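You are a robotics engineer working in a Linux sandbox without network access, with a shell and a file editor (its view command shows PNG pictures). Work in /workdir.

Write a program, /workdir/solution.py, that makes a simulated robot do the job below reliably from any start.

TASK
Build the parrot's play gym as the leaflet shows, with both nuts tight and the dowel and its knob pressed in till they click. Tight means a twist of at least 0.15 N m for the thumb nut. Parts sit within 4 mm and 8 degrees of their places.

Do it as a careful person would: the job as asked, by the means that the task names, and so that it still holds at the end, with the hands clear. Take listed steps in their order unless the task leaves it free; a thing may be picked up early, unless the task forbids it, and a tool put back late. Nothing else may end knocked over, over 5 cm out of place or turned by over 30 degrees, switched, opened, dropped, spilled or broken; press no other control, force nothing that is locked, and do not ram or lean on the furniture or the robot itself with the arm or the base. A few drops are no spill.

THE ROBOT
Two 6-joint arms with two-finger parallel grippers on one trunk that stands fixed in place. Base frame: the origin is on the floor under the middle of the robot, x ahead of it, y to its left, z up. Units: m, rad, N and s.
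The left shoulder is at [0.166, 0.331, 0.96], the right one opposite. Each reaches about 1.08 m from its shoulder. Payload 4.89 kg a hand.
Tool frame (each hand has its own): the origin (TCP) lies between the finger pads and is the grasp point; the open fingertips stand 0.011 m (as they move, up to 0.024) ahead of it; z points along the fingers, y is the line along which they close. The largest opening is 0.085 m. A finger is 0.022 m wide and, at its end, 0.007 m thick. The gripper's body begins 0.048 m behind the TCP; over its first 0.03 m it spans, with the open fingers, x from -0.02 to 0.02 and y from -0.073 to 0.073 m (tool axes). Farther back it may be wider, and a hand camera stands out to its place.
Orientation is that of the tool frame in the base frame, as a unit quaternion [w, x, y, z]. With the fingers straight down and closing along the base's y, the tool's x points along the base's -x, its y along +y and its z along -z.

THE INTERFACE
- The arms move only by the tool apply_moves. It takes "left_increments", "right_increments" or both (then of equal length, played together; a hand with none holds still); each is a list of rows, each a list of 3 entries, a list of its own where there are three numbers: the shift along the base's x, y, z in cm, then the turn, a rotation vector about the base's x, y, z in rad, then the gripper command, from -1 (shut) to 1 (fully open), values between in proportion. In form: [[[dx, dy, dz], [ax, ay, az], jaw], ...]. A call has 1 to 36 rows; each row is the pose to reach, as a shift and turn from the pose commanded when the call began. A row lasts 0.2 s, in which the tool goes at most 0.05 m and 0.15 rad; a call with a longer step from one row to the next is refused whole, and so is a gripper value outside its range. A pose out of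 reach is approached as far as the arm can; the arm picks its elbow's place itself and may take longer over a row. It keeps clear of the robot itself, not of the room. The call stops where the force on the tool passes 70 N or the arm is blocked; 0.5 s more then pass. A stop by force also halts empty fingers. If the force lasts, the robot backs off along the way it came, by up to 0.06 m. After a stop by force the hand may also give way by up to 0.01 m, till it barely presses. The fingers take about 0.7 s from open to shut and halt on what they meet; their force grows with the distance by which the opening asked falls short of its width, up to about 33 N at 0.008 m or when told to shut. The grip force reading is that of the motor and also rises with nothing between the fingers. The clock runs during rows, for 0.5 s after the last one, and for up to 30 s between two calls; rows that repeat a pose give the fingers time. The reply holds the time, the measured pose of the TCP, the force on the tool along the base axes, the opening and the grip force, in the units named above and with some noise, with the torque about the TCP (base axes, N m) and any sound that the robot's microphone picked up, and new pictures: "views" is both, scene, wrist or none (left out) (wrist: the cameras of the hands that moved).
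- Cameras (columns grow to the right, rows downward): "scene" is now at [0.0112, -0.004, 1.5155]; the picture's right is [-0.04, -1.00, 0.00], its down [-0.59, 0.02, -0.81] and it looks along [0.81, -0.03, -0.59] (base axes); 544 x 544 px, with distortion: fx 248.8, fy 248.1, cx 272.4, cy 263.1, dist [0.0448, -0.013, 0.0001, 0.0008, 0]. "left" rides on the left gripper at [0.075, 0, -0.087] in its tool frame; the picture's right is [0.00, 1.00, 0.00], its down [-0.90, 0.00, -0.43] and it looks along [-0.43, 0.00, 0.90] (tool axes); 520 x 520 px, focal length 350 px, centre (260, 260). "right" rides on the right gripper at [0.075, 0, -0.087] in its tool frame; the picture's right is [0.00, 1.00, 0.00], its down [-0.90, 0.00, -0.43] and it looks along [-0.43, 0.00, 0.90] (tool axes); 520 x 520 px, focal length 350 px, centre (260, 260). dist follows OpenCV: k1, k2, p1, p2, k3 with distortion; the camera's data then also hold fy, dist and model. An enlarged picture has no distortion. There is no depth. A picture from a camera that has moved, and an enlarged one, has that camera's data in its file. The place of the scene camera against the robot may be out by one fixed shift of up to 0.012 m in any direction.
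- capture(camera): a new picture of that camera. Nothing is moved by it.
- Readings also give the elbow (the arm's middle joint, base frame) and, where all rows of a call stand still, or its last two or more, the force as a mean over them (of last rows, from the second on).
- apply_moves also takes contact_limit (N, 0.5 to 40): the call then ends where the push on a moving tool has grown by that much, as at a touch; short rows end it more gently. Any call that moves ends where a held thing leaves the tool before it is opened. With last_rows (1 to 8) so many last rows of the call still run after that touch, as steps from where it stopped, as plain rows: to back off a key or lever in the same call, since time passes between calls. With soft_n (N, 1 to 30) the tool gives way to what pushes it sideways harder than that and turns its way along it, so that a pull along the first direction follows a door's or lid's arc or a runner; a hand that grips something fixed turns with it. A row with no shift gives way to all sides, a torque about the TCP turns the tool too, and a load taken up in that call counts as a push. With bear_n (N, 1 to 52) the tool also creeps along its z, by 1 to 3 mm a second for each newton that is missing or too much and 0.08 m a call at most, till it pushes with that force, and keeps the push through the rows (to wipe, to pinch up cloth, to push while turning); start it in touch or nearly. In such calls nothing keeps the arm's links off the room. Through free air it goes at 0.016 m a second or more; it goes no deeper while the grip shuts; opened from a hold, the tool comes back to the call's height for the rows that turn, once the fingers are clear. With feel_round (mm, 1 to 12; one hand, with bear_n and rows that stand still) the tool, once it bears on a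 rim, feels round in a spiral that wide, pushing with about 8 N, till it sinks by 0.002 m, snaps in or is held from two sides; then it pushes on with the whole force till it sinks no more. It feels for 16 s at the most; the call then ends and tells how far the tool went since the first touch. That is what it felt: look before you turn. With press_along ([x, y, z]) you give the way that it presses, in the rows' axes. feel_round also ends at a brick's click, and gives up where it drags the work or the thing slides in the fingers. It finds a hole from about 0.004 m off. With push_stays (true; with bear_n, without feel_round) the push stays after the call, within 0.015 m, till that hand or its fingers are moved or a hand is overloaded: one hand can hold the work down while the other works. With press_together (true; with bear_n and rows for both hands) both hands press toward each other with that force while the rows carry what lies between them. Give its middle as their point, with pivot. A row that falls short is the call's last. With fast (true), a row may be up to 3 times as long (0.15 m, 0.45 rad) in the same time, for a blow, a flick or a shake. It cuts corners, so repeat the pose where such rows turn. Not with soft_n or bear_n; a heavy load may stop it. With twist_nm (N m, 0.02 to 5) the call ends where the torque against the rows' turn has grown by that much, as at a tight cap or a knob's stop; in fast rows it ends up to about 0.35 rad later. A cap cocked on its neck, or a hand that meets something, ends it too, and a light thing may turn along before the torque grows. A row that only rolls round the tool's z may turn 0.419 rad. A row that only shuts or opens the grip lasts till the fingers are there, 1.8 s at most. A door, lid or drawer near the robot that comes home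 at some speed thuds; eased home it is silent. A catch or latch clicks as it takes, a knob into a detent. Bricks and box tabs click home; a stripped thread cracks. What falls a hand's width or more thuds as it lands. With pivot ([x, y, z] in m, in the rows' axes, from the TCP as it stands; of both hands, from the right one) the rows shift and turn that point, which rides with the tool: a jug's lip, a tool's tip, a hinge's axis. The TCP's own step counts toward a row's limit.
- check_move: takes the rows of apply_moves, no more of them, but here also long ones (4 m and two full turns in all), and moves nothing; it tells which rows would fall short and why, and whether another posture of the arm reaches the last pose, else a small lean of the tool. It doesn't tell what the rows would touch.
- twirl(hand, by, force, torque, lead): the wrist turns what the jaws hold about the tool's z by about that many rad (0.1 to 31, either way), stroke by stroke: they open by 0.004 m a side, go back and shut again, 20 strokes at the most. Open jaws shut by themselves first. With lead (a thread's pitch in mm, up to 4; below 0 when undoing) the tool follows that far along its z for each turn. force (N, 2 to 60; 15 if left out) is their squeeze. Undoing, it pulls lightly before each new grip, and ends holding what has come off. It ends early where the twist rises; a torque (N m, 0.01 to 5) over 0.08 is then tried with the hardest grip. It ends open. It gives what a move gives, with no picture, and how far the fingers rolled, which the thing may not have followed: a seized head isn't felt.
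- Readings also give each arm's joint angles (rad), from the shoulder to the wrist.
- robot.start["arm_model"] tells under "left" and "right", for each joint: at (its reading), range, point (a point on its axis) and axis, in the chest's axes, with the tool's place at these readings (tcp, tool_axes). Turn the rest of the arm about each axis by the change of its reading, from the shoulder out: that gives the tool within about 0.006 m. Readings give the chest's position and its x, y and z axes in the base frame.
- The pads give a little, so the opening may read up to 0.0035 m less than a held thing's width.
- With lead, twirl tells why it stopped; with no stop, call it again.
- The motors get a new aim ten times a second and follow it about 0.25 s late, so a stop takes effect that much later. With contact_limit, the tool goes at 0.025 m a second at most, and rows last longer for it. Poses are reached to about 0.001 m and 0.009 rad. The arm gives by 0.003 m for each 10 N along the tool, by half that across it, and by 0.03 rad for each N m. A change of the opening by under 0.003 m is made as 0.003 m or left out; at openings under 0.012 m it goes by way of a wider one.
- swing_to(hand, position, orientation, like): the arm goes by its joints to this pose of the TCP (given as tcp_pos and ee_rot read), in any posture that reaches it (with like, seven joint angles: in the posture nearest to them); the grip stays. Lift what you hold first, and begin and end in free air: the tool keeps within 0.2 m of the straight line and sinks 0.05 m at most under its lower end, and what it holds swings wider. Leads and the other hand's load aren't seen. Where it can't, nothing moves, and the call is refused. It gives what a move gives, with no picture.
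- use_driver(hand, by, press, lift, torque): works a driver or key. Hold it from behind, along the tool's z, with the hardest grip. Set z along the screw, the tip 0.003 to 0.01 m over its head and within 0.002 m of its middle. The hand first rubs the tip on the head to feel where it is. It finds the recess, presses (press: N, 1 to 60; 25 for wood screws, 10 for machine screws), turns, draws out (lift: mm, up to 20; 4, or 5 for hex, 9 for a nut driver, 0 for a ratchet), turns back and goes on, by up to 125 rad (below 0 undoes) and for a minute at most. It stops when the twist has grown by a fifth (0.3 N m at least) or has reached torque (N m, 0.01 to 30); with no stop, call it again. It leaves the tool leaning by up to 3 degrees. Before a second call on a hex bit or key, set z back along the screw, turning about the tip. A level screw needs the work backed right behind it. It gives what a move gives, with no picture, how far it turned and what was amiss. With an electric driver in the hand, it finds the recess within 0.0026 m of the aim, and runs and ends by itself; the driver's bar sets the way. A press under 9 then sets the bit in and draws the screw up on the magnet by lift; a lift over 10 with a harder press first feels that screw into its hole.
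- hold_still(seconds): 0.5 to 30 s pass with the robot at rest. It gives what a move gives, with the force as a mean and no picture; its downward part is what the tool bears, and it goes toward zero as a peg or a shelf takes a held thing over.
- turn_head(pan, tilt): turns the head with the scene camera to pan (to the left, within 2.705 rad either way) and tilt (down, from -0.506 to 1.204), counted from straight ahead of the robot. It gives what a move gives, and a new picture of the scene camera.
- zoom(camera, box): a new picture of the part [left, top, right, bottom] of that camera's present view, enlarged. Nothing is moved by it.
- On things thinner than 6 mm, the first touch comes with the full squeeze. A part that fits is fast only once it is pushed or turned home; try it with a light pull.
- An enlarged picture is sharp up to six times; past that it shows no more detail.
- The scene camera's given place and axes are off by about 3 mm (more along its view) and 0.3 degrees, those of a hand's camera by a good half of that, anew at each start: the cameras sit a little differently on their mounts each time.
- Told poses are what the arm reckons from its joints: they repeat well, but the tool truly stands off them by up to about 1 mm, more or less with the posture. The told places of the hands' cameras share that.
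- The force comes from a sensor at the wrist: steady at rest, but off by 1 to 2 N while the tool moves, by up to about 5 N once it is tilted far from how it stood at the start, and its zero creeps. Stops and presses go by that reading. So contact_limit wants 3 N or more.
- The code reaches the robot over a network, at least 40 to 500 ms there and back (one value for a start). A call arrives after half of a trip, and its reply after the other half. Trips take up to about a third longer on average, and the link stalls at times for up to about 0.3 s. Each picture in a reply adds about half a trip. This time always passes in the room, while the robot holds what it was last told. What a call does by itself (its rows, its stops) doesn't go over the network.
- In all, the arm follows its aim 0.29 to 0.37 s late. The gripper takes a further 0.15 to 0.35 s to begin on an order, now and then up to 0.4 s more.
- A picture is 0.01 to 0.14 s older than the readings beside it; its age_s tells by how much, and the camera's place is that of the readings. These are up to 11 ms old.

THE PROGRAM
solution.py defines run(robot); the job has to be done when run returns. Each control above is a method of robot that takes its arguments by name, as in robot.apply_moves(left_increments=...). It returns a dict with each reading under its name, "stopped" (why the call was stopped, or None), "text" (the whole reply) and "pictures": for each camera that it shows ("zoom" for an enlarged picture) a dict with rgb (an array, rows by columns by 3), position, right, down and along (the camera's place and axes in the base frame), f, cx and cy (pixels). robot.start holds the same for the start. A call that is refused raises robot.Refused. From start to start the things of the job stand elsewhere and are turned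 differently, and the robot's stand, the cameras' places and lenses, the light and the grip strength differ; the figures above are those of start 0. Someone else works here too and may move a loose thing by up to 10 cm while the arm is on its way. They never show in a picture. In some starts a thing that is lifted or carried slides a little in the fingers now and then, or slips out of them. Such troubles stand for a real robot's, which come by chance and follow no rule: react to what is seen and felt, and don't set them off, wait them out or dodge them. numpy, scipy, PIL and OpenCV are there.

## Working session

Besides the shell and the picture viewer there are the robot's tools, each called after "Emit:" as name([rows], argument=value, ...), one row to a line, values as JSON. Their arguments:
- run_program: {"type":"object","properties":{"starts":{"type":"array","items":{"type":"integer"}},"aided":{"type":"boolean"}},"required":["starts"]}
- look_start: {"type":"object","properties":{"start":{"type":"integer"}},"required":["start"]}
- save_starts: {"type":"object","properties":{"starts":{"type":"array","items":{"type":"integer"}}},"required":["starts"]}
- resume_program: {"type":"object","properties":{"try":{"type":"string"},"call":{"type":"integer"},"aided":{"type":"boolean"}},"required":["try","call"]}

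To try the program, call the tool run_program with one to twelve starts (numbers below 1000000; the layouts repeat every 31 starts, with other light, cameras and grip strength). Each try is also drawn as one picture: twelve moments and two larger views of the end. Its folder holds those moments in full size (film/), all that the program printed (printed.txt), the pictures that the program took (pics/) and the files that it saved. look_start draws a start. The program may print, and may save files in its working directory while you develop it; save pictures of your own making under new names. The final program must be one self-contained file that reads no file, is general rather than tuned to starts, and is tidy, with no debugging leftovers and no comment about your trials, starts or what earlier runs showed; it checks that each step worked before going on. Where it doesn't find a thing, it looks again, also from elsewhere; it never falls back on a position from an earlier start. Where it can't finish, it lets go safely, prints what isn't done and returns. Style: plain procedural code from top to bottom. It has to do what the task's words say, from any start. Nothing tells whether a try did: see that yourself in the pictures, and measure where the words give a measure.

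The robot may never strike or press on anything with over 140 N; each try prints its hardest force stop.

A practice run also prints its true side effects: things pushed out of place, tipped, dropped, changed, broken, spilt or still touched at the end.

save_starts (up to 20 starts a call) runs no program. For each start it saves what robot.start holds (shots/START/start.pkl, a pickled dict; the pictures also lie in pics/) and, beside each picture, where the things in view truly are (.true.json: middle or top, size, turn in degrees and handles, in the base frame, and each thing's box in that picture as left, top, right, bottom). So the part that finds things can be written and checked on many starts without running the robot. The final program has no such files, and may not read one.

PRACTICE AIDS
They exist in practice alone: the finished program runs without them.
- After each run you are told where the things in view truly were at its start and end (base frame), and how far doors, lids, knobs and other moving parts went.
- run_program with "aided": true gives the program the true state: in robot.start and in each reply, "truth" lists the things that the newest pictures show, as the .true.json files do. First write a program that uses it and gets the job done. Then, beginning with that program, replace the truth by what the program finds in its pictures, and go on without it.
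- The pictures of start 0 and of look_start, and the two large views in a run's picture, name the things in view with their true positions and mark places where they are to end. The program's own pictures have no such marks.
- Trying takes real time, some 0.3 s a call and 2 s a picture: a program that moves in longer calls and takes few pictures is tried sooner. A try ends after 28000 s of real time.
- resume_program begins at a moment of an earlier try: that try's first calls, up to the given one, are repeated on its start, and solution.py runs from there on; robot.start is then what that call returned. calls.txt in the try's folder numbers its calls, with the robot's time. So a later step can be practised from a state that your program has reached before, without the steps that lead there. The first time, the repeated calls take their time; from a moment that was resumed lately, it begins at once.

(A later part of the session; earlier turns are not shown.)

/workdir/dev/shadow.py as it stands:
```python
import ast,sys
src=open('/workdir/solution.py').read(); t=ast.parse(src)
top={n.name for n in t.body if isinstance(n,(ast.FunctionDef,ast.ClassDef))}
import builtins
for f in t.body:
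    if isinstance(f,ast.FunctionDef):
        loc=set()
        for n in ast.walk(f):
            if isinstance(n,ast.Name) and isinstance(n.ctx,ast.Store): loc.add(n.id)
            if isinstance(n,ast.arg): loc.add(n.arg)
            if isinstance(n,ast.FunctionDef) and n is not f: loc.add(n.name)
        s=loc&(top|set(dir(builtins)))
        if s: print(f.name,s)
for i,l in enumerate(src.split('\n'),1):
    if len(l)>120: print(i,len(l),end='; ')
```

```bash
cd /workdir; cat src/85_fitting.py
```

```text
# ---------------------------------------------------------------- building in

def short_of_seat(name):
    return THINGS[name]["T"][2, 3] - seat_pose(name)[2, 3]


def bear_down(hand, force, **options):
    """Push straight down with this force."""
    play(hand, [JOB["aim"][hand]] * 7, bear_n=force, press_along=[0, 0, -1], **options)


def ease_off(hand):
    """Take the push off again: the arm's aim has crept on beyond the tool while it pushed."""
    for _ in range(5):
        push = reading(hand, "wrist_force")[2] - JOB["free force"][hand]
        if push > 14:
            bear_down(hand, 6)
        elif push > 2:
            play(hand, [shifted(JOB["aim"][hand], Z * push * 0.5 * MM)] * 2)
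    JOB["aim"][hand] = tool(hand)


def drag(name):
    """Press on a loose part with the shut fingertips and draw it into the open; False if that can't be done."""
    thing, plan = THINGS[name], None if THINGS[name]["on"] else plan_drag(name)
    if plan is None:
        return False
    hand, at, shift = plan
    set_jaw(hand, 0.0)
    travel(hand, shifted(at, Z * LIFT_OFF))
    thing["doubt"] = True
    if feel_along(hand, line(tool(hand), shifted(at, -0.012 * Z), 0.002), 4):
        at = tool(hand)
        play(hand, [at] * 3 + line(at, shifted(at, shift), 0.004), bear_n=7, press_along=[0, 0, -1])
        ease_off(hand)
        thing["T"] = shifted(thing["T"], shift)
    go_straight(hand, shifted(tool(hand), Z * LIFT_OFF), 0.005)
    return True


def press_home(hand, forces):
    """Push down ever harder until a click is heard."""
    for force in forces:
        if not JOB["clicked"]:
            bear_down(hand, force)
    ease_off(hand)


def press_top(name):
    """Press on the part's top with the shut fingertips, held as upright as the reach allows."""
    thing, others = THINGS[name], solids([name, *THINGS[name]["mates"]])
    top = apply(thing["T"], thing["shape"]["high"] * Z)
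    poses = [(hand, pointing(top, yaw, pitch) @ pose(-Z * reach_of_tips(0.0)))
             for hand in HANDS for yaw in range(-180, 180, 15) for pitch in range(0, 35, 4)]
    for hand, T in sorted(poses, key=lambda pair: pose_costs(*pair, LIFT_OFF) + 40 * pair[1][2, 2]):
        pressed = shifted(T, -0.012 * Z)
        if pose_costs(hand, T, LIFT_OFF) < np.inf and hand_room(hand, pressed, 0.0, others, 0.004) >= 0.004:
            set_jaw(hand, 0.0)
            travel(hand, shifted(T, Z * LIFT_OFF))
            feel_along(hand, line(tool(hand), shifted(T, -0.01 * Z), 0.002), 5)
            press_home(hand, (25, 40, 52))
            go_straight(hand, shifted(T, Z * LIFT_OFF))
            return


def swing_limits(hand, name, T, opening):
    """How far (rad) the tool can swing about the nut's axis from the pose T, clockwise and back."""
    others, axis, limits = solids([name]), THINGS[name]["T"][:3, 3], []
    for way in (-1, 1):
        angle = 0.0
        while angle < 2.0:
            U = turned(T, way * (angle + 0.06) * Z, axis)
            if (posture(hand, U)["stretch"] > MAX_STRETCH - 0.008
                    or hand_room(hand, U, opening, others, 2 * MM) < LEAST_ROOM):
                break
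            angle += 0.06
        limits.append(way * angle)
    return limits


def arc(T, axis, start, end, step=0.12):
    return [turned(T, angle * Z, axis) for angle in np.linspace(start, end, int(abs(end - start) / step) + 2)[1:]]


def tighten(hand, name):
    """Run the held nut down its stud, stroke by stroke, until it bears a twist; False if it never does."""
    thing, opening = THINGS[name], THINGS[name]["width"] + FINGER_GAP
    axis, T = thing["T"][:3, 3], tool(hand)
    grip = shifted(T, -Z * max(0.0, short_of_seat(name) - 2 * MM))
    end, start = swing_limits(hand, name, grip, opening)
    angle, turns = 0.0, 0.0
    for _ in range(int(25 * 2 * np.pi / (start - end)) if start - end > 0.3 else 0):
        stopped = play(hand, arc(T, axis, angle, end), twist_nm=NUT_TWIST)
        reached = turn_between(T, tool(hand))[2]
        if stopped:
            reached -= 0.1
            play(hand, arc(T, axis, reached + 0.1, reached, 0.03) + [turned(T, reached * Z, axis)] * 2)
        twist = reading(hand, "wrist_torque")[2]
        turns += (angle - reached) / (2 * np.pi)
        height = seat_pose(name, max(0.0, thing["stop"] - turns * MM))[2, 3]
        thing.update(hand=None, on="base", T=pose([*axis[:2], height]))
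        set_jaw(hand, opening)
        if stopped and twist - reading(hand, "wrist_torque")[2] > NUT_TWIST - 0.03:
            return True
        if turns > 10:
            break
        T, angle = grip, start
        glide(hand, arc(T, axis, reached, start))
        set_jaw(hand, 0.0)
        thing.update(hand=hand, in_hand=inverse(tool(hand)) @ thing["T"])
        check_hold(hand)
    return False


def thread_on(hand, name):
    """Find the dowel's tip with the held part's bore, trying round about if need be; False if it isn't found."""
    thing = THINGS[name]
    heights = thing["entry"] - np.arange(-3 * MM, min(12 * MM, thing["entry"] - thing["stop"]), 1.3 * MM)
    for offset in [0 * X, *lathe([(3 * MM, 0)], 6), *lathe([(6 * MM, 0)], 12)]:
        poses = [seat_pose(name, height, offset) @ inverse(thing["in_hand"]) for height in heights]
        if feel_along(hand, line(tool(hand), poses[0], 0.003) + poses, 5):
            bear_down(hand, 8)
            ease_off(hand)
        if short_of_seat(name) < thing["entry"] - 4 * MM:
            return True
        go_straight(hand, shifted(tool(hand), Z * 0.005))
    return False


def work_in(hand, name, goal):
    """Lower the lined-up part to its goal, feeling for the way in if it is held up; False if it stays out."""
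    thing = THINGS[name]
    enough, top, threaded = thing["stop"] + 1.5 * MM, thing["entry"] + HOVER, "dowel" in thing["mates"]
    if threaded:
        if not thread_on(hand, name):
            return False
        top = short_of_seat(name)
    lower(hand, name, goal, top, thing["entry"], 5)
    before = np.inf
    while enough < short_of_seat(name) < before - 2 * MM:
        before = short_of_seat(name)
        bear_down(hand, 10)
    if short_of_seat(name) > enough and not threaded and thing["kind"] != "nut":
        bear_down(hand, 12, feel_round=4)
    ease_off(hand)
    beside_stud = thing["kind"] == "nut" and short_of_seat(name) < 0
    return short_of_seat(name) < max(enough, thing["entry"] - 7.5 * MM) and not beside_stud


def press_dowel(hand):
    """Press the held dowel home; hard only if the fingers have room to slide down to its collar."""
    thing, T = THINGS["dowel"], tool(hand)
    fingertips = apply(T, hand_shapes(in_mm(thing["width"]))[0]["cloud"])[:, 2].min()
    low = shifted(T, Z * (seat_pose("dowel")[2, 3] + 0.004 - fingertips))
    backed = in_reach(hand, low) and hand_room(hand, low, thing["width"], solids(), LEAST_ROOM) >= LEAST_ROOM
    press_home(hand, (18, 30, 42, 52) if backed else (16,))


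def insert(name):
    """Bring the held part to its seat; if it stays out, aim a little beside, most of all along the line of sight."""
    thing, hand = THINGS[name], THINGS[name]["hand"]
    JOB["clicked"], top = False, thing["entry"] + HOVER
    ahead = unit(np.cross(Z, (seat_pose(name) @ inverse(thing["in_hand"]))[:3, 1]))
    offsets = 2.3 * MM * np.array([0 * X, ahead, -ahead, np.cross(Z, ahead), np.cross(ahead, Z), 2 * ahead, -2 * ahead])
    for offset in offsets[:1] if "dowel" in thing["mates"] else offsets:
        goal = functools.partial(seat_pose, name, offset=offset)
        line_up(hand, name, goal, top, True)
        if work_in(hand, name, goal):
            return
        if feel_along(hand, line(tool(hand), shifted(tool(hand), Z * max(0.0, top - short_of_seat(name))), 0.004), 18):
            return
    raise Mishap(f"the {name} does not go in")


def make_fast(name):
    """Tighten or press home the part that is at its seat, if it is of that kind, and let go of it."""
    thing, hand = THINGS[name], THINGS[name]["hand"]
    if thing["kind"] == "nut":
        if hand is None:
            thing["T"], seat = seat_pose(name, max(0.0, short_of_seat(name))), dict(seat_site(name), lift=0.0)
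            plan = choose_grip(seat, seat)
            if not (plan and take(name, plan)):
                raise Mishap(f"there is no grip for turning the {name}")
            hand = plan["hand"]
        thing["fast"] = tighten(hand, name)
    if hand:
        if thing["kind"] == "dowel":
            press_dowel(hand)
        thing.update(T=seat_pose(name, max(0.0, short_of_seat(name))), on="base")
        let_go(hand, name)
    if thing["kind"] in ("dowel", "knob"):
        if not JOB["clicked"]:
            press_top(name)
        thing["fast"] = JOB["clicked"]


def true_up(name):
    """Take the dowel by its top or by its knob and set it upright, for it can lean in its hole."""
    thing = THINGS[name]
    for _ in range(3):
        off = see_top(name)
        if np.linalg.norm(off) < 0.002:
            return
        place = site(name, thing["T"], 0.0, solids([name, "dowel"]))
        for costs in place["costs"].values():
            costs[place["at"][..., 2, 3] < THINGS["base"]["T"][2, 3] + 0.135] = np.inf
        plan = choose_grip(place, place)
        if plan is None:
            raise Mishap(f"there is no grip for setting the {name} upright")
        hand, at, opening = plan["hand"], plan["take"], plan["width"] + FINGER_GAP
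        travel(hand, plan["hover"])
        set_jaw(hand, opening)
        if not feel_along(hand, line(tool(hand), at, 0.005) + [at], 7):
            set_jaw(hand, 0.0)
            play(hand, line(at, shifted(at, -off), MM) + [shifted(at, -off)] * 2)
            set_jaw(hand, opening)
            thing["T"] = THINGS["base"]["T"] @ thing["seat"]
        go_straight(hand, shifted(plan["hover"], -off), 0.012)
```

```bash
cd /workdir; sed -n 38,175p runs/042_start143/trace.txt | grep -v "twist drop\|checkpoint\|take True" | cut -c1-200 | head -60; grep -n "twist drop" runs/042_start143/trace.txt | tail -32 | awk '{print $1,$NF}' | tr '\n' ' '
```

```text
[119 372s] plan left nut left c3.4 t20 a-42 undr s0.691 -> t20 a34 undr s0.771  grip [-4. -3. 30.] (1s)
[122 380s]  sight left nut True d(0.6 -0.3 0.0 | 0.0 0.0 0.0) true?
[128 404s]   text: heard: thud
[128 404s]   STOP stopped in row 22 (left hand): the held thing left the tool; the commanded pose is now the measured one
[128 404s] MISHAP in play the left nut has slipped out of the fingers
[134 428s]  confirm scene ['(912 186 778 y-29 l90)', '(916 185 773 y1 l0)', '(925 187 773 y-0 l180)'] -> (912 186 778 y-29 l90) 0.97 all ['0.97', '0.54', '0.89', '0.91', '0.69', '0.87'] own 7
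[134 428s]  locate left nut True (912 186 778 y-29 l90) None true?
[134 428s]  stock
[134 428s] plan left nut None
[134 428s] plan SHIFT left nut None
[134 428s] plan ASKEW left nut None
[134 428s] plan CLEARING left nut None
[134 428s] plan DRAG left nut (912 186 778 y-29 l90) ('left', 't40 a0 undr s0.631', '(896.4 185.4 819.7 y180.0 l140.0)', array([-88.,  48.,   0.])) 1s
[138 458s]  dragged d(-86.4 48.0 -47.9 | -0.1 -0.5 -0.0) F[ 3.5 -5.   5.3] T[ 0.23 -0.11  0.22] o0.0
[147 486s]  confirm scene ['(911 186 778 y-29 l90)', '(915 186 773 y0 l0)', '(915 185 773 y4 l180)'] -> (911 187 778 y-28 l90) 0.98 all ['0.98', '0.55', '0.46', '0.88', '0.77', '0.91'] own 17
[147 486s]  locate left nut True (911 187 778 y-28 l90) None true?
[147 486s]  stock
[147 486s] plan left nut None
[147 486s] plan SHIFT left nut None
[147 486s] plan SHIFT left nut left c5.6 t30 a-13 undr s0.647 -> t30 a180 undr s0.765 STAGE(683.4 0.0 753.3 y180.0 l90.0) grip [-17.  -0.  -7.] (4s)
[147 486s] plan ASKEW left nut 0.018
[150 510s]  sight left nut True d(-0.1 0.0 0.0 | 0.0 -0.0 -1.8) true?
[156 525s]  in hand 0.49 0.30 0.36 0.32 0.21 0.38 d(-0.1 0.4 -0.0 | -0.0 -0.0 -0.0) true?
[158 531s]  in hand 0.56 0.54 0.44 0.35 0.18 0.40 d(-0.1 0.3 -0.0 | 0.0 -0.0 -0.0) true?
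[159 537s]  lower short -0.0 dF [ 0.1 -0.1  0.9] stopped
[161 541s] plan left nut left c6.5 t30 a-0 over s0.532 -> t60 a19 undr s0.661  grip [-15.  -4.  26.] (5s)
[163 548s]  sight left nut True d(-1.0 -2.4 0.0 | 0.0 0.0 -12.2) true?
[170 573s]  in hand 0.16 0.83 d(0.0 -0.0 -1.1 | -0.0 -0.0 0.0) true?
[172 576s]  in hand 0.91 0.85 d(0.2 0.1 -0.0 | -0.0 -0.0 0.0) true?
[173 579s]  lower short 6.6 dF [-0.4  0.1  1.1] stopped
[463 1115s]  tight False after 290 calls F[-0.8  1.3  2.6] T[-0.32  0.06 -0.25] o28.1 short 0.0
[466 1118s]  inspect left nut True 0.80 (rival 0.29) d(-0.1 0.1 0.6 | 0.4 -0.5 -0.0) true?
[466 1118s] MISHAP in advance the left nut is not fast
[470 1124s]  stock
[472 1130s]  sight left nut True d(0.5 -0.3 0.0 | 0.0 0.0 0.0) true?
[483 1154s]  tight True after 7 calls F[ 0.  -0.3 -0.1] T[ 0.02  0.   -0.02] o35.9 short 5.1
[486 1157s]  inspect left nut True 0.98 (rival 0.24) d(0.3 0.0 0.7 | -0.4 0.7 0.0) true?
[490 1163s]  stock
[490 1163s] plan right nut right c4.6 t30 a-0 undr s0.556 -> t30 a49 undr s0.764  grip [-6. -6. 29.] (1s)
[492 1169s]  sight right nut True d(1.0 0.0 0.0 | 0.0 0.0 0.0) true?
[498 1186s]  in hand 0.91 0.84 d(-0.1 0.4 -0.0 | -0.0 0.0 0.0) true?
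[498 1186s]  base True d(-0.7 1.1 0.0 | 0.0 0.0 -0.0) ERR(-1.0 2.2 -0.2 t0)
[500 1190s]  in hand 0.88 0.82 d(0.0 0.1 -0.0 | -0.0 0.0 0.0) true?
[501 1194s]  lower short 6.1 dF [-0.1  0.7  0.8] stopped
[596 1443s]  tight True after 95 calls F[-0.7  2.2  0.2] T[-0.26 -0.06 -0.18] o37.3 short 0.0
[599 1446s]  inspect right nut True 0.90 (rival 0.34) d(-0.0 0.2 0.0 | -0.5 0.3 -0.0) true?
[603 1452s]  stock
[603 1452s] plan right ladder side left c1.0 t10 a0 undr s0.710 -> t10 a4 undr s0.720  grip [ 7.  0. 82.] (4s)
[605 1461s]  sight right ladder side True d(-0.1 0.1 0.0 | 0.0 0.0 -0.0) ERR(0.8 0.8 -0.7 t0)
[612 1481s]  in hand 0.91 0.81 d(-0.1 0.3 0.0 | -0.0 -0.0 0.0) ERR(0.6 0.6 -0.9 t0)
[612 1481s]  base True d(0.7 -1.2 0.0 | 0.0 0.0 0.0) ERR(-0.3 0.9 -0.2 t0)
[614 1484s]  in hand 0.94 0.86 d(0.0 -0.0 0.0 | -0.0 -0.0 0.0) ERR(0.4 0.7 -1.0 t0)
[615 1489s]  lower short -1.0 dF [0.3 0.6 0.7] stopped
[619 1496s]  inspect right ladder side True 0.93 (rival 0.49) d(0.1 0.1 -1.3 | -0.1 0.3 0.4) ERR(-0.1 0.7 0.3 t0)
[623 1502s]  stock
[623 1502s] plan left ladder side left c1.1 t20 a0 undr s0.645 -> t20 a4 undr s0.627  grip [-22.   0.  59.] (1s)
[625 1508s]  sight left ladder side True d(0.7 -0.1 0.0 | 0.0 0.0 0.0) ERR(0.6 0.7 -0.7 t0)
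[631 1525s]  in hand 0.89 0.83 d(0.2 0.3 0.0 | -0.0 0.0 0.0) ERR(1.3 0.2 -0.6 t0)
[631 1525s]  base True d(0.8 0.3 0.0 | 0.0 0.0 -0.0) ERR(0.4 0.9 -0.2 t0)
[633 1528s]  in hand 0.94 0.84 d(-0.1 0.0 0.0 | -0.0 0.0 0.0) ERR(1.3 0.3 -1.2 t0)
101:[316 0.11 102:[321 -0.02 103:[326 0.04 104:[331 0.08 105:[336 0.02 106:[341 0.06 107:[346 0.03 108:[351 -0.03 109:[356 0.01 110:[361 0.03 111:[366 0.03 112:[371 -0.02 113:[376 -0.03 114:[381 -0.01 115:[386 0.09 116:[391 0.01 117:[396 0.02 118:[401 0.00 119:[406 0.04 120:[411 0.04 121:[416 -0.03 122:[421 -0.02 123:[426 -0.05 124:[431 0.02 125:[436 0.04 126:[441 -0.06 127:[446 0.03 128:[451 0.09 129:[456 0.03 130:[461 0.06 137:[483 0.33 149:[596 0.30 
```

```bash
cd /workdir; python dev/build.py; python dev/shadow.py; python dev/unused.py; awk 'length>120' solution.py | wc -l; grep -n "open(\|pickle\|truth\|import " solution.py; grep -n "print(" solution.py; cat src/00_head.py; grep -n "#" solution.py | grep -v "# -----" | cut -c1-160 | sed -n 1,80p
```

```text
2640 lines
unused {'run'}
long lines []
0
7:import functools
8:import itertools
10:import cv2
11:import numpy as np
12:from scipy.spatial import ConvexHull
13:from scipy.spatial.transform import Rotation
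2579:            print(mishap)
2631:        print(trouble)
2640:    print("Not built in: " + ", ".join(undone) if undone else "The play gym is built.")
"""Builds the parrot's play gym as its leaflet shows.

Every part has a shape model that is fitted to the edges in the pictures: to find it, to see how it
sits in the fingers, and to check it once it is built in. Grips and routes are chosen by reach and
by clearance from everything that has been seen.
"""
import functools
import itertools

import cv2
import numpy as np
from scipy.spatial import ConvexHull
from scipy.spatial.transform import Rotation

MM = 0.001
FULL_OPENING = 0.085
FINGER_GAP = 0.009                   # how much wider than a part the fingers open for it
LEAST_ROOM, AMPLE_ROOM = 0.0012, 0.007
HOVER = 0.008                        # how far a part hovers over its first touch while it is lined up
LIFT_OFF = 0.02
SLIDE = 0.02                         # how far a part may have slid down in the fingers unnoticed
SMALL = 0.05                         # how far a small part reaches from its middle at the most
AWKWARD = 6.0                        # the cost of a grip from which laying the part down first may pay
NUT_TWIST = 0.25                     # N m, well over the 0.15 that counts as tight
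HANDS = ("left", "right")
CAMERAS = HANDS + ("scene",)
BOARDS = ("base", "rack")
MAX_STRETCH = 0.806                  # shoulder to wrist; the arm is straight at 0.817
LINK_RADIUS = 0.055
EASY_REACH, LONG_REACH = 0.92, 0.965   # from a shoulder to the farther post
TABLE_GUESS = 0.74                   # the table's height until the hands' cameras have measured it
FOUND = 0.45                         # the likeness from which a thing counts as seen
SURE = 0.65                          # the likeness from which one picture is enough
X, Y, Z = np.eye(3)
MOVES = np.eye(6)                    # shifts along x, y, z, then turns about them
FLAT_MOVES = MOVES[[0, 1, 5]]

JOB = {}                             # the robot, its newest readings and its calibration
THINGS = {}                          # what is known of each thing, by name


class Mishap(Exception):
    """A step went wrong in a way that looking and trying again may mend."""


17:FINGER_GAP = 0.009                   # how much wider than a part the fingers open for it
19:HOVER = 0.008                        # how far a part hovers over its first touch while it is lined up
21:SLIDE = 0.02                         # how far a part may have slid down in the fingers unnoticed
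22:SMALL = 0.05                         # how far a small part reaches from its middle at the most
23:AWKWARD = 6.0                        # the cost of a grip from which laying the part down first may pay
24:NUT_TWIST = 0.25                     # N m, well over the 0.15 that counts as tight
28:MAX_STRETCH = 0.806                  # shoulder to wrist; the arm is straight at 0.817
30:EASY_REACH, LONG_REACH = 0.92, 0.965   # from a shoulder to the farther post
31:TABLE_GUESS = 0.74                   # the table's height until the hands' cameras have measured it
32:FOUND = 0.45                         # the likeness from which a thing counts as seen
33:SURE = 0.65                          # the likeness from which one picture is enough
35:MOVES = np.eye(6)                    # shifts along x, y, z, then turns about them
38:JOB = {}                             # the robot, its newest readings and its calibration
39:THINGS = {}                          # what is known of each thing, by name
221:# A part's frame has z up as it is built in, x towards the back of the gym and y to its left.
225:STRIP = 0.0535                       # the width (m) of the wood between the two slots
371:STOPS = {"nut": 5.5, "dowel": 8, "knob": 1.5}    # how far over its seat a part stops before it is turned or pressed
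900:    joins = [line] * bool(load) + [functools.partial(sweep, hand)]      # on a line, the load stays level
927:         "grey": (0.19, 0.12)}       # log(red / green) and log(blue / green), less those of the table top
928:TABLE_TINT = (-0.2, -0.13, 4.55)     # these two and log(brightness) for the table top in plain light
1390:    aside = 2 if kind_name == "nut" else 7           # a nut's knurled rim creeps off the edge of a pad
1836:    if shape["size"] < 0.02:                         # which way round a small part lies is hard to tell from afar
1839:    if THINGS[name]["kind"] == "knob":               # it can come to rest anywhere on its dome
2036:    if thing["kind"] == "side":                      # it can jam with one end of its tab on the slot's rim
2065:    borne_out = np.linalg.norm(middle - thing["missed"]) < 0.003     # by the search that followed a miss from here
```

```bash
cd /workdir; cat src/60_survey.py; sed -n 95,155p src/40_motion.py
```

```text
# ---------------------------------------------------------------- the first look round

def add_thing(name, kind_name, colour, shape=None, **more):
    THINGS[name] = dict(kind=kind_name, colour=colour, shape=shape or shapes()[kind_name], T=None, last=None,
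                        hand=None, on="rack" if name in RACK_PLACES else None, done=False, fast=False, doubt=False,
                        sought=False, missed=np.zeros(3), **more)


def set_up(robot):
    JOB.clear()
    THINGS.clear()
    start = robot.start
    JOB.update({"robot": robot, "reading": start, "lens": start["pictures"], "table": TABLE_GUESS, "table tint": {},
                "correction": {camera: np.eye(4) for camera in CAMERAS}, "right end": -2.0, "clicked": False,
                "free force": {}, "table outline": oblong(0.83, 0, 0.2, 0.45).astype(np.float32)})
    JOB["aim"] = {hand: tool(hand) for hand in HANDS}
    JOB["jaw"] = {hand: FULL_OPENING for hand in HANDS}
    JOB["mount"] = {hand: inverse(tool(hand)) @ told_pose(start["pictures"][hand]) for hand in HANDS}
    add_thing("base", "base", "wood")
    for name, kind_name, colour, seat, mates, entry in leaflet_steps():
        add_thing(name, kind_name, colour, seat=pose((seat + BASE_TOP * Z) * MM), mates=mates, entry=entry * MM,
                  stop=STOPS.get(kind_name, 0) * MM)
    add_thing("rack", "rack", "wood", loaded("rack", {name: in_rack(name) for name in RACK_PLACES}))


def largest_patch(mask, gaps):
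    """The pixels round the rim of the mask's largest patch, once gaps of some pixels are closed; or None."""
    mask = cv2.morphologyEx(mask.astype(np.uint8), cv2.MORPH_CLOSE, np.ones((gaps, gaps)))
    mask = cv2.morphologyEx(mask, cv2.MORPH_OPEN, np.ones((3, 3)))
    return max(cv2.findContours(mask, cv2.RETR_EXTERNAL, cv2.CHAIN_APPROX_NONE)[0], key=cv2.contourArea, default=None)


def find_table():
    """Find the table top's outline and the leaflet; returns a view of all of it."""
    view = look("scene", box((0.5, 1.4), (-0.8, 0.8), [JOB["table"]]))
    rim = largest_patch(painted(view, "table", 0.12) & (tints(view)[1] > -0.7), 5)
    if rim is None:
        raise Mishap("no table is in sight")
    JOB["table outline"] = on_level(view, cv2.convexHull(rim)[:, 0], JOB["table"])[:, :2].astype(np.float32)
    JOB["right end"] = JOB["table outline"][:, 1].min() - 0.15
    find_leaflet(view)
    return view


def front_edge(spots):
    """The straight line along which the most of the nearer spots lie: its normal, and its distance along that."""
    spots = spots[spots[:, 0] < spots[:, 0].min() + 0.16]
    normals = np.array([spin(Z, yaw)[:3, 0] for yaw in np.arange(-30, 30, 0.5)])
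    distances = np.arange(0.5, 1.4, MM)
    counts = np.array([np.maximum(0, 0.006 - np.abs(spots @ normal - distances[:, None])).sum(1) for normal in normals])
    best = np.unravel_index(counts.argmax(), counts.shape)
    return normals[best[0]], distances[best[1]]


def find_leaflet(view):
    """Enter the leaflet, and the room behind it where its stand is, as a thing to keep clear of."""
    corners = project(view, np.c_[JOB["table outline"], np.full(len(JOB["table outline"]), JOB["table"])])[0]
    over_table = cv2.fillConvexPoly(np.zeros(view["rgb"].shape[:2], np.uint8), corners.astype(np.int32), 1)
    rim = largest_patch(painted(view, "white") & (cv2.erode(over_table, np.ones((11, 11))) > 0), 7)
    if rim is None or cv2.contourArea(cv2.convexHull(rim)) < 300:
        return
    spots = on_level(view, rim[:, 0], JOB["table"])
    back, distance = front_edge(spots)
    across, behind = np.cross(Z, back), spots @ back - distance
    ends = np.quantile(spots[(behind > -0.005) & (behind < 0.04)] @ across, (0, 1))
    half = np.ptp(ends) / MM / 2 + 2
    add_thing("leaflet", "leaflet", "white", make_shape(
        [slab([(-6, 0), (-6, 8), (150, 275), (260, 275), (260, 0)], (-half, half), [0, 2, 1])], spacing=50, mesh=15))
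    THINGS["leaflet"]["T"] = frame(back, across, Z, back * distance + across * ends.mean() + Z * JOB["table"])


def table_tiles():
    """Enlarged scene pictures that cover the table between them."""
    low, high = JOB["table outline"].min(0), JOB["table outline"].max(0)
    for y in np.linspace(low[1] + 0.24, high[1] - 0.24, 3):
        yield look("scene", box((low[0], high[0] - 0.15), (y - 0.24, y + 0.24), [JOB["table"]]))


def find_board(name, overview):
    """Find the base or the rack, first roughly and then in an enlarged picture."""
    board = THINGS[name]
    for view in itertools.chain([overview], table_tiles()):
        T = likeliest(find_in(view, name))[0]
        if T is not None:
            close = look("scene", apply(T, box((-0.14, 0.14), (-0.18, 0.18), (0, 0.15 if name == "rack" else 0))))
            T, score = likeliest(find_in(close, name))
            if score > 0.3:
                board["T"] = T
                return close
    raise Mishap(f"the {name} is not to be seen")


def in_rack(name):
    return pose(np.array([*RACK_PLACES[name], RACK_TOP]) * MM)


def rack_pose(name):
    return THINGS["rack"]["T"] @ in_rack(name)


def loaded(name, places):
    """A board and the parts that stand on it, at these poses in its frame, as one shape."""
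    riders = [apply(T, corners) for part, T in places.items() for corners in THINGS[part]["shape"]["corners"]]
    return make_shape([corners / MM for corners in shapes()[name]["corners"] + riders], spacing=4, mesh=10)


def calibrate(views):
    """Fit the base's pose and the cameras' true seats to pictures of the base from several sides.

    Each arm may stand a little off its told places, and each picture a little off that again."""
    base, others = THINGS["base"], solids(["base"])
    base_moves = MOVES[[0, 1, 2, 5]]
    camera_trust = [[2 * MM] * 3 + [0.003] * 3 + [0.7 * MM] * 3] * 2 + [[10 * MM] * 3 + [0.005] * 3 + [MM] * 3]
    trust = np.r_[[0.1] * 4, np.ravel(camera_trust), [0.3 * MM] * 3 * len(views)]
    amounts, start = np.zeros(len(trust)), base["T"]
    for reach in (4, 2.5, 1.5, 1, 0.7, 0.5):
        terms = []
        for k, view in enumerate(views):
            first, seat, own = reach == 4, 4 + 9 * CAMERAS.index(view["camera"]), 31 + 3 * k
            edges = outline(base["shape"], view["base"] if first else base["T"], view, others)
            offsets, sure, slack = edge_terms(view, edges, reach)
            rates = np.zeros((len(offsets), len(trust)))
            rates[:, :4] = edge_rates(view, edges, base_moves, start[:3, 3])
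            camera_moves = np.kron(np.eye(2), view["T"][:3, :3].T)
            rates[:, seat:seat + 6] = -edge_rates(view, edges, camera_moves, view["T"][:3, 3])
            rates[:, seat + 6:seat + 9] = rates[:, own:own + 3] = -rates[:, :3]
            if first:
                seen_off = [*(view["base"] - start)[:3, 3], turn_between(start, view["base"])[2]]
                offsets, slack = offsets + rates[:, :4] @ seen_off, 10 * slack
            terms.append((rates, offsets, sure * (0.02 if view["camera"] == "scene" else 0.2), slack))
        amounts += robust_step(*map(np.concatenate, zip(*terms)), trust, amounts)[0]
        base["T"] = moved(start, base_moves, amounts[:4], start[:3, 3])
        cameras = dict(zip(CAMERAS, amounts[4:31].reshape(3, 3, 3)))
        JOB["correction"] = {camera: pose(shift, turn) for camera, (shift, turn, _) in cameras.items()}
        for view, own_shift in zip(views, amounts[31:].reshape(-1, 3)):
            camera = view["camera"]
            view["T"] = shifted(view["told"] @ JOB["correction"][camera], cameras[camera][2] + own_shift)
    JOB["table"] = base["T"][2, 3]


def view_base(hand):
    """Pictures of the base's near part, with the hand turned several ways."""
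    side, base, views = 1 if hand == "left" else -1, THINGS["base"], []
    for yaw, pitch, distance in ((-60, 0, 0.26), (30, 10, 0.2), (130, -25, 0.26), (-20, 15, 0.16)):
        target = apply(base["T"], np.array([-40, 60 * side, BASE_TOP]) * MM)
        bearing = np.degrees(np.arctan2(target[1] - 0.42 * side, target[0] - 0.06))
        for farther in (0, 0.04, 0.08, 0.12, 0.18):
            T = drawn_in(hand, viewpoint(hand, target, distance + farther, bearing + yaw * side, pitch))
            if in_reach(hand, T) and hand_room(hand, T, FULL_OPENING, solids(), 0.04) >= 0.04 and route(hand, T):
                travel(hand, T)
                view, others = look(hand), solids(["base"])
                rough = search(base["shape"], [base["T"]], view, FLAT_MOVES, [0.034, 0.034, 0.004], 2 * MM, others)
                if rough:
                    view["base"], share, _ = refine(base["shape"], rough[0], [view], MOVES[[0, 1, 2, 5]], others,
                                                    reaches=(4, 2.5, 1.5, 1))
                    if share > 0.4:
                        views.append(view)
                break
    return views


def learn_cameras(pan):
    """Turn the head, and learn from the base how the cameras truly sit; False if it wasn't made out or was moved."""
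    for hand in HANDS:
        park(hand)
    JOB["lens"] = dict(JOB["lens"], scene=call("turn_head", pan=pan, tilt=0.72)["pictures"]["scene"])
    base, overview = THINGS["base"], find_table()
    base["T"] = THINGS["rack"]["T"] = None
    first = find_board("base", overview)
    first["base"] = base["T"]
    find_board("rack", overview)
    views = [view_base(hand) for hand in HANDS[::-1]]
    park("left")
    T, score = likeness("base", base["T"], look("scene", apply(base["T"], base["shape"]["cloud"])))
    if min(map(len, views)) < 2 or score < 0.3 or farthest(base["shape"], T, base["T"]) > MM:
        return False
    calibrate([first] + views[0] + views[1])
    return True


def survey():
    """Find the table, the boards and the parts, and learn how the cameras truly sit."""
    for hand in HANDS:
        above = shifted(tool(hand), Z * max(0.0, PARKED[hand][2, 3] - tool(hand)[2, 3]))
        glide(hand, line(tool(hand), above) + sweep(hand, above, PARKED[hand]))
    if not any(attempt(learn_cameras, pan) for pan in (0.0, 0.08, -0.08, 0.0)):
        raise Mishap("the cameras do not make out the base and the rack")
    rack = THINGS["rack"]
    rack["T"] = None
    find_board("rack", find_table())
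    rack["shape"] = shapes()["rack"]
    for name in RACK_PLACES:
        THINGS[name]["T"] = rack_pose(name)
    JOB["tiles"] = list(table_tiles())
    for name in ORDER:
        if THINGS[name]["T"] is None:
            T, score = likeliest([fit for view in JOB["tiles"] for fit in find_in(view, name)])
            THINGS[name]["T"] = T if score > SURE else None
    for name in ORDER:
        if THINGS[name]["T"] is None:
            locate(name, JOB["tiles"])
    nuts = [THINGS["left nut"], THINGS["right nut"]]
    if all(nut["T"] is not None for nut in nuts) and nuts[0]["T"][1, 3] < nuts[1]["T"][1, 3]:
        nuts[0]["T"], nuts[1]["T"] = nuts[1]["T"], nuts[0]["T"]


    count = int(max(gap_between(A, B), abs(rolls[1] - rolls[0]) / 0.13)) + 1
    while True:
        poses = [rolled(hand, A[:3, 3] * (1 - t) + B[:3, 3] * t, unit(A[:3, 2] * (1 - t) + B[:3, 2] * t),
                        rolls[0] * (1 - t) + rolls[1] * t) for t in np.arange(1, count + 1) / count]
        worst = max(map(gap_between, [A] + poses, poses))
        if worst < 1.1 or count > 150:
            return poses
        count = int(count * worst) + 1


def held_by(hand):
    return next((name for name, thing in THINGS.items() if thing["hand"] == hand), None)


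def check_hold(hand, stopped=None):
    """Bring the held thing's pose up to date; if it has left the fingers, say so."""
    name = held_by(hand)
    if name is None:
        return
    thing = THINGS[name]
    thing["T"] = tool(hand) @ thing["in_hand"]
    if reading(hand, "opening") < 0.45 * thing["width"] or "left the tool" in (stopped or ""):
        thing.update(hand=None, last=thing["T"], T=None, on=None)
        JOB["jaw"][hand] = 0.0
        raise Mishap(f"the {name} has slipped out of the fingers")


def play(hand, poses, **options):
    """Run through tool poses; returns why the arm stopped early, or None."""
    jaw = float(np.clip(2 * JOB["jaw"][hand] / FULL_OPENING - 1, -1, 1))
    if gap_between(JOB["aim"][hand], poses[0]) > 1.1:
        poses = line(JOB["aim"][hand], poses[0]) + poses[1:]
    for first in range(0, len(poses), 35):
        aim, part = JOB["aim"][hand], poses[first:first + 35]
        rows = [[(100 * (T[:3, 3] - aim[:3, 3])).tolist(), turn_between(aim, T).tolist(), jaw] for T in part]
        reply = call("apply_moves", **{hand + "_increments": rows}, **options)
        JOB["aim"][hand] = tool(hand) if reply["stopped"] else part[-1]
        check_hold(hand, reply["stopped"])
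        if reply["stopped"]:
            return reply["stopped"]
    return None


def glide(hand, poses):
    """Run through poses in free air and come to rest at the last."""
    JOB["aim"][hand] = tool(hand)
    stopped = play(hand, poses + poses[-1:])
    if stopped:
        raise Mishap(f"the {hand} arm was stopped: {stopped}")
    JOB["free force"][hand] = reading(hand, "wrist_force")[2]


def go_straight(hand, T, step=0.02):
    glide(hand, line(tool(hand), T, step))


def set_jaw(hand, opening):
    JOB["jaw"][hand] = opening
    play(hand, [JOB["aim"][hand]])
```

```bash
cd /workdir; cp solution.py dev/plain_043.py; md5sum solution.py
```

```text
2e783071229c834995f0ee70013141c8  solution.py
```

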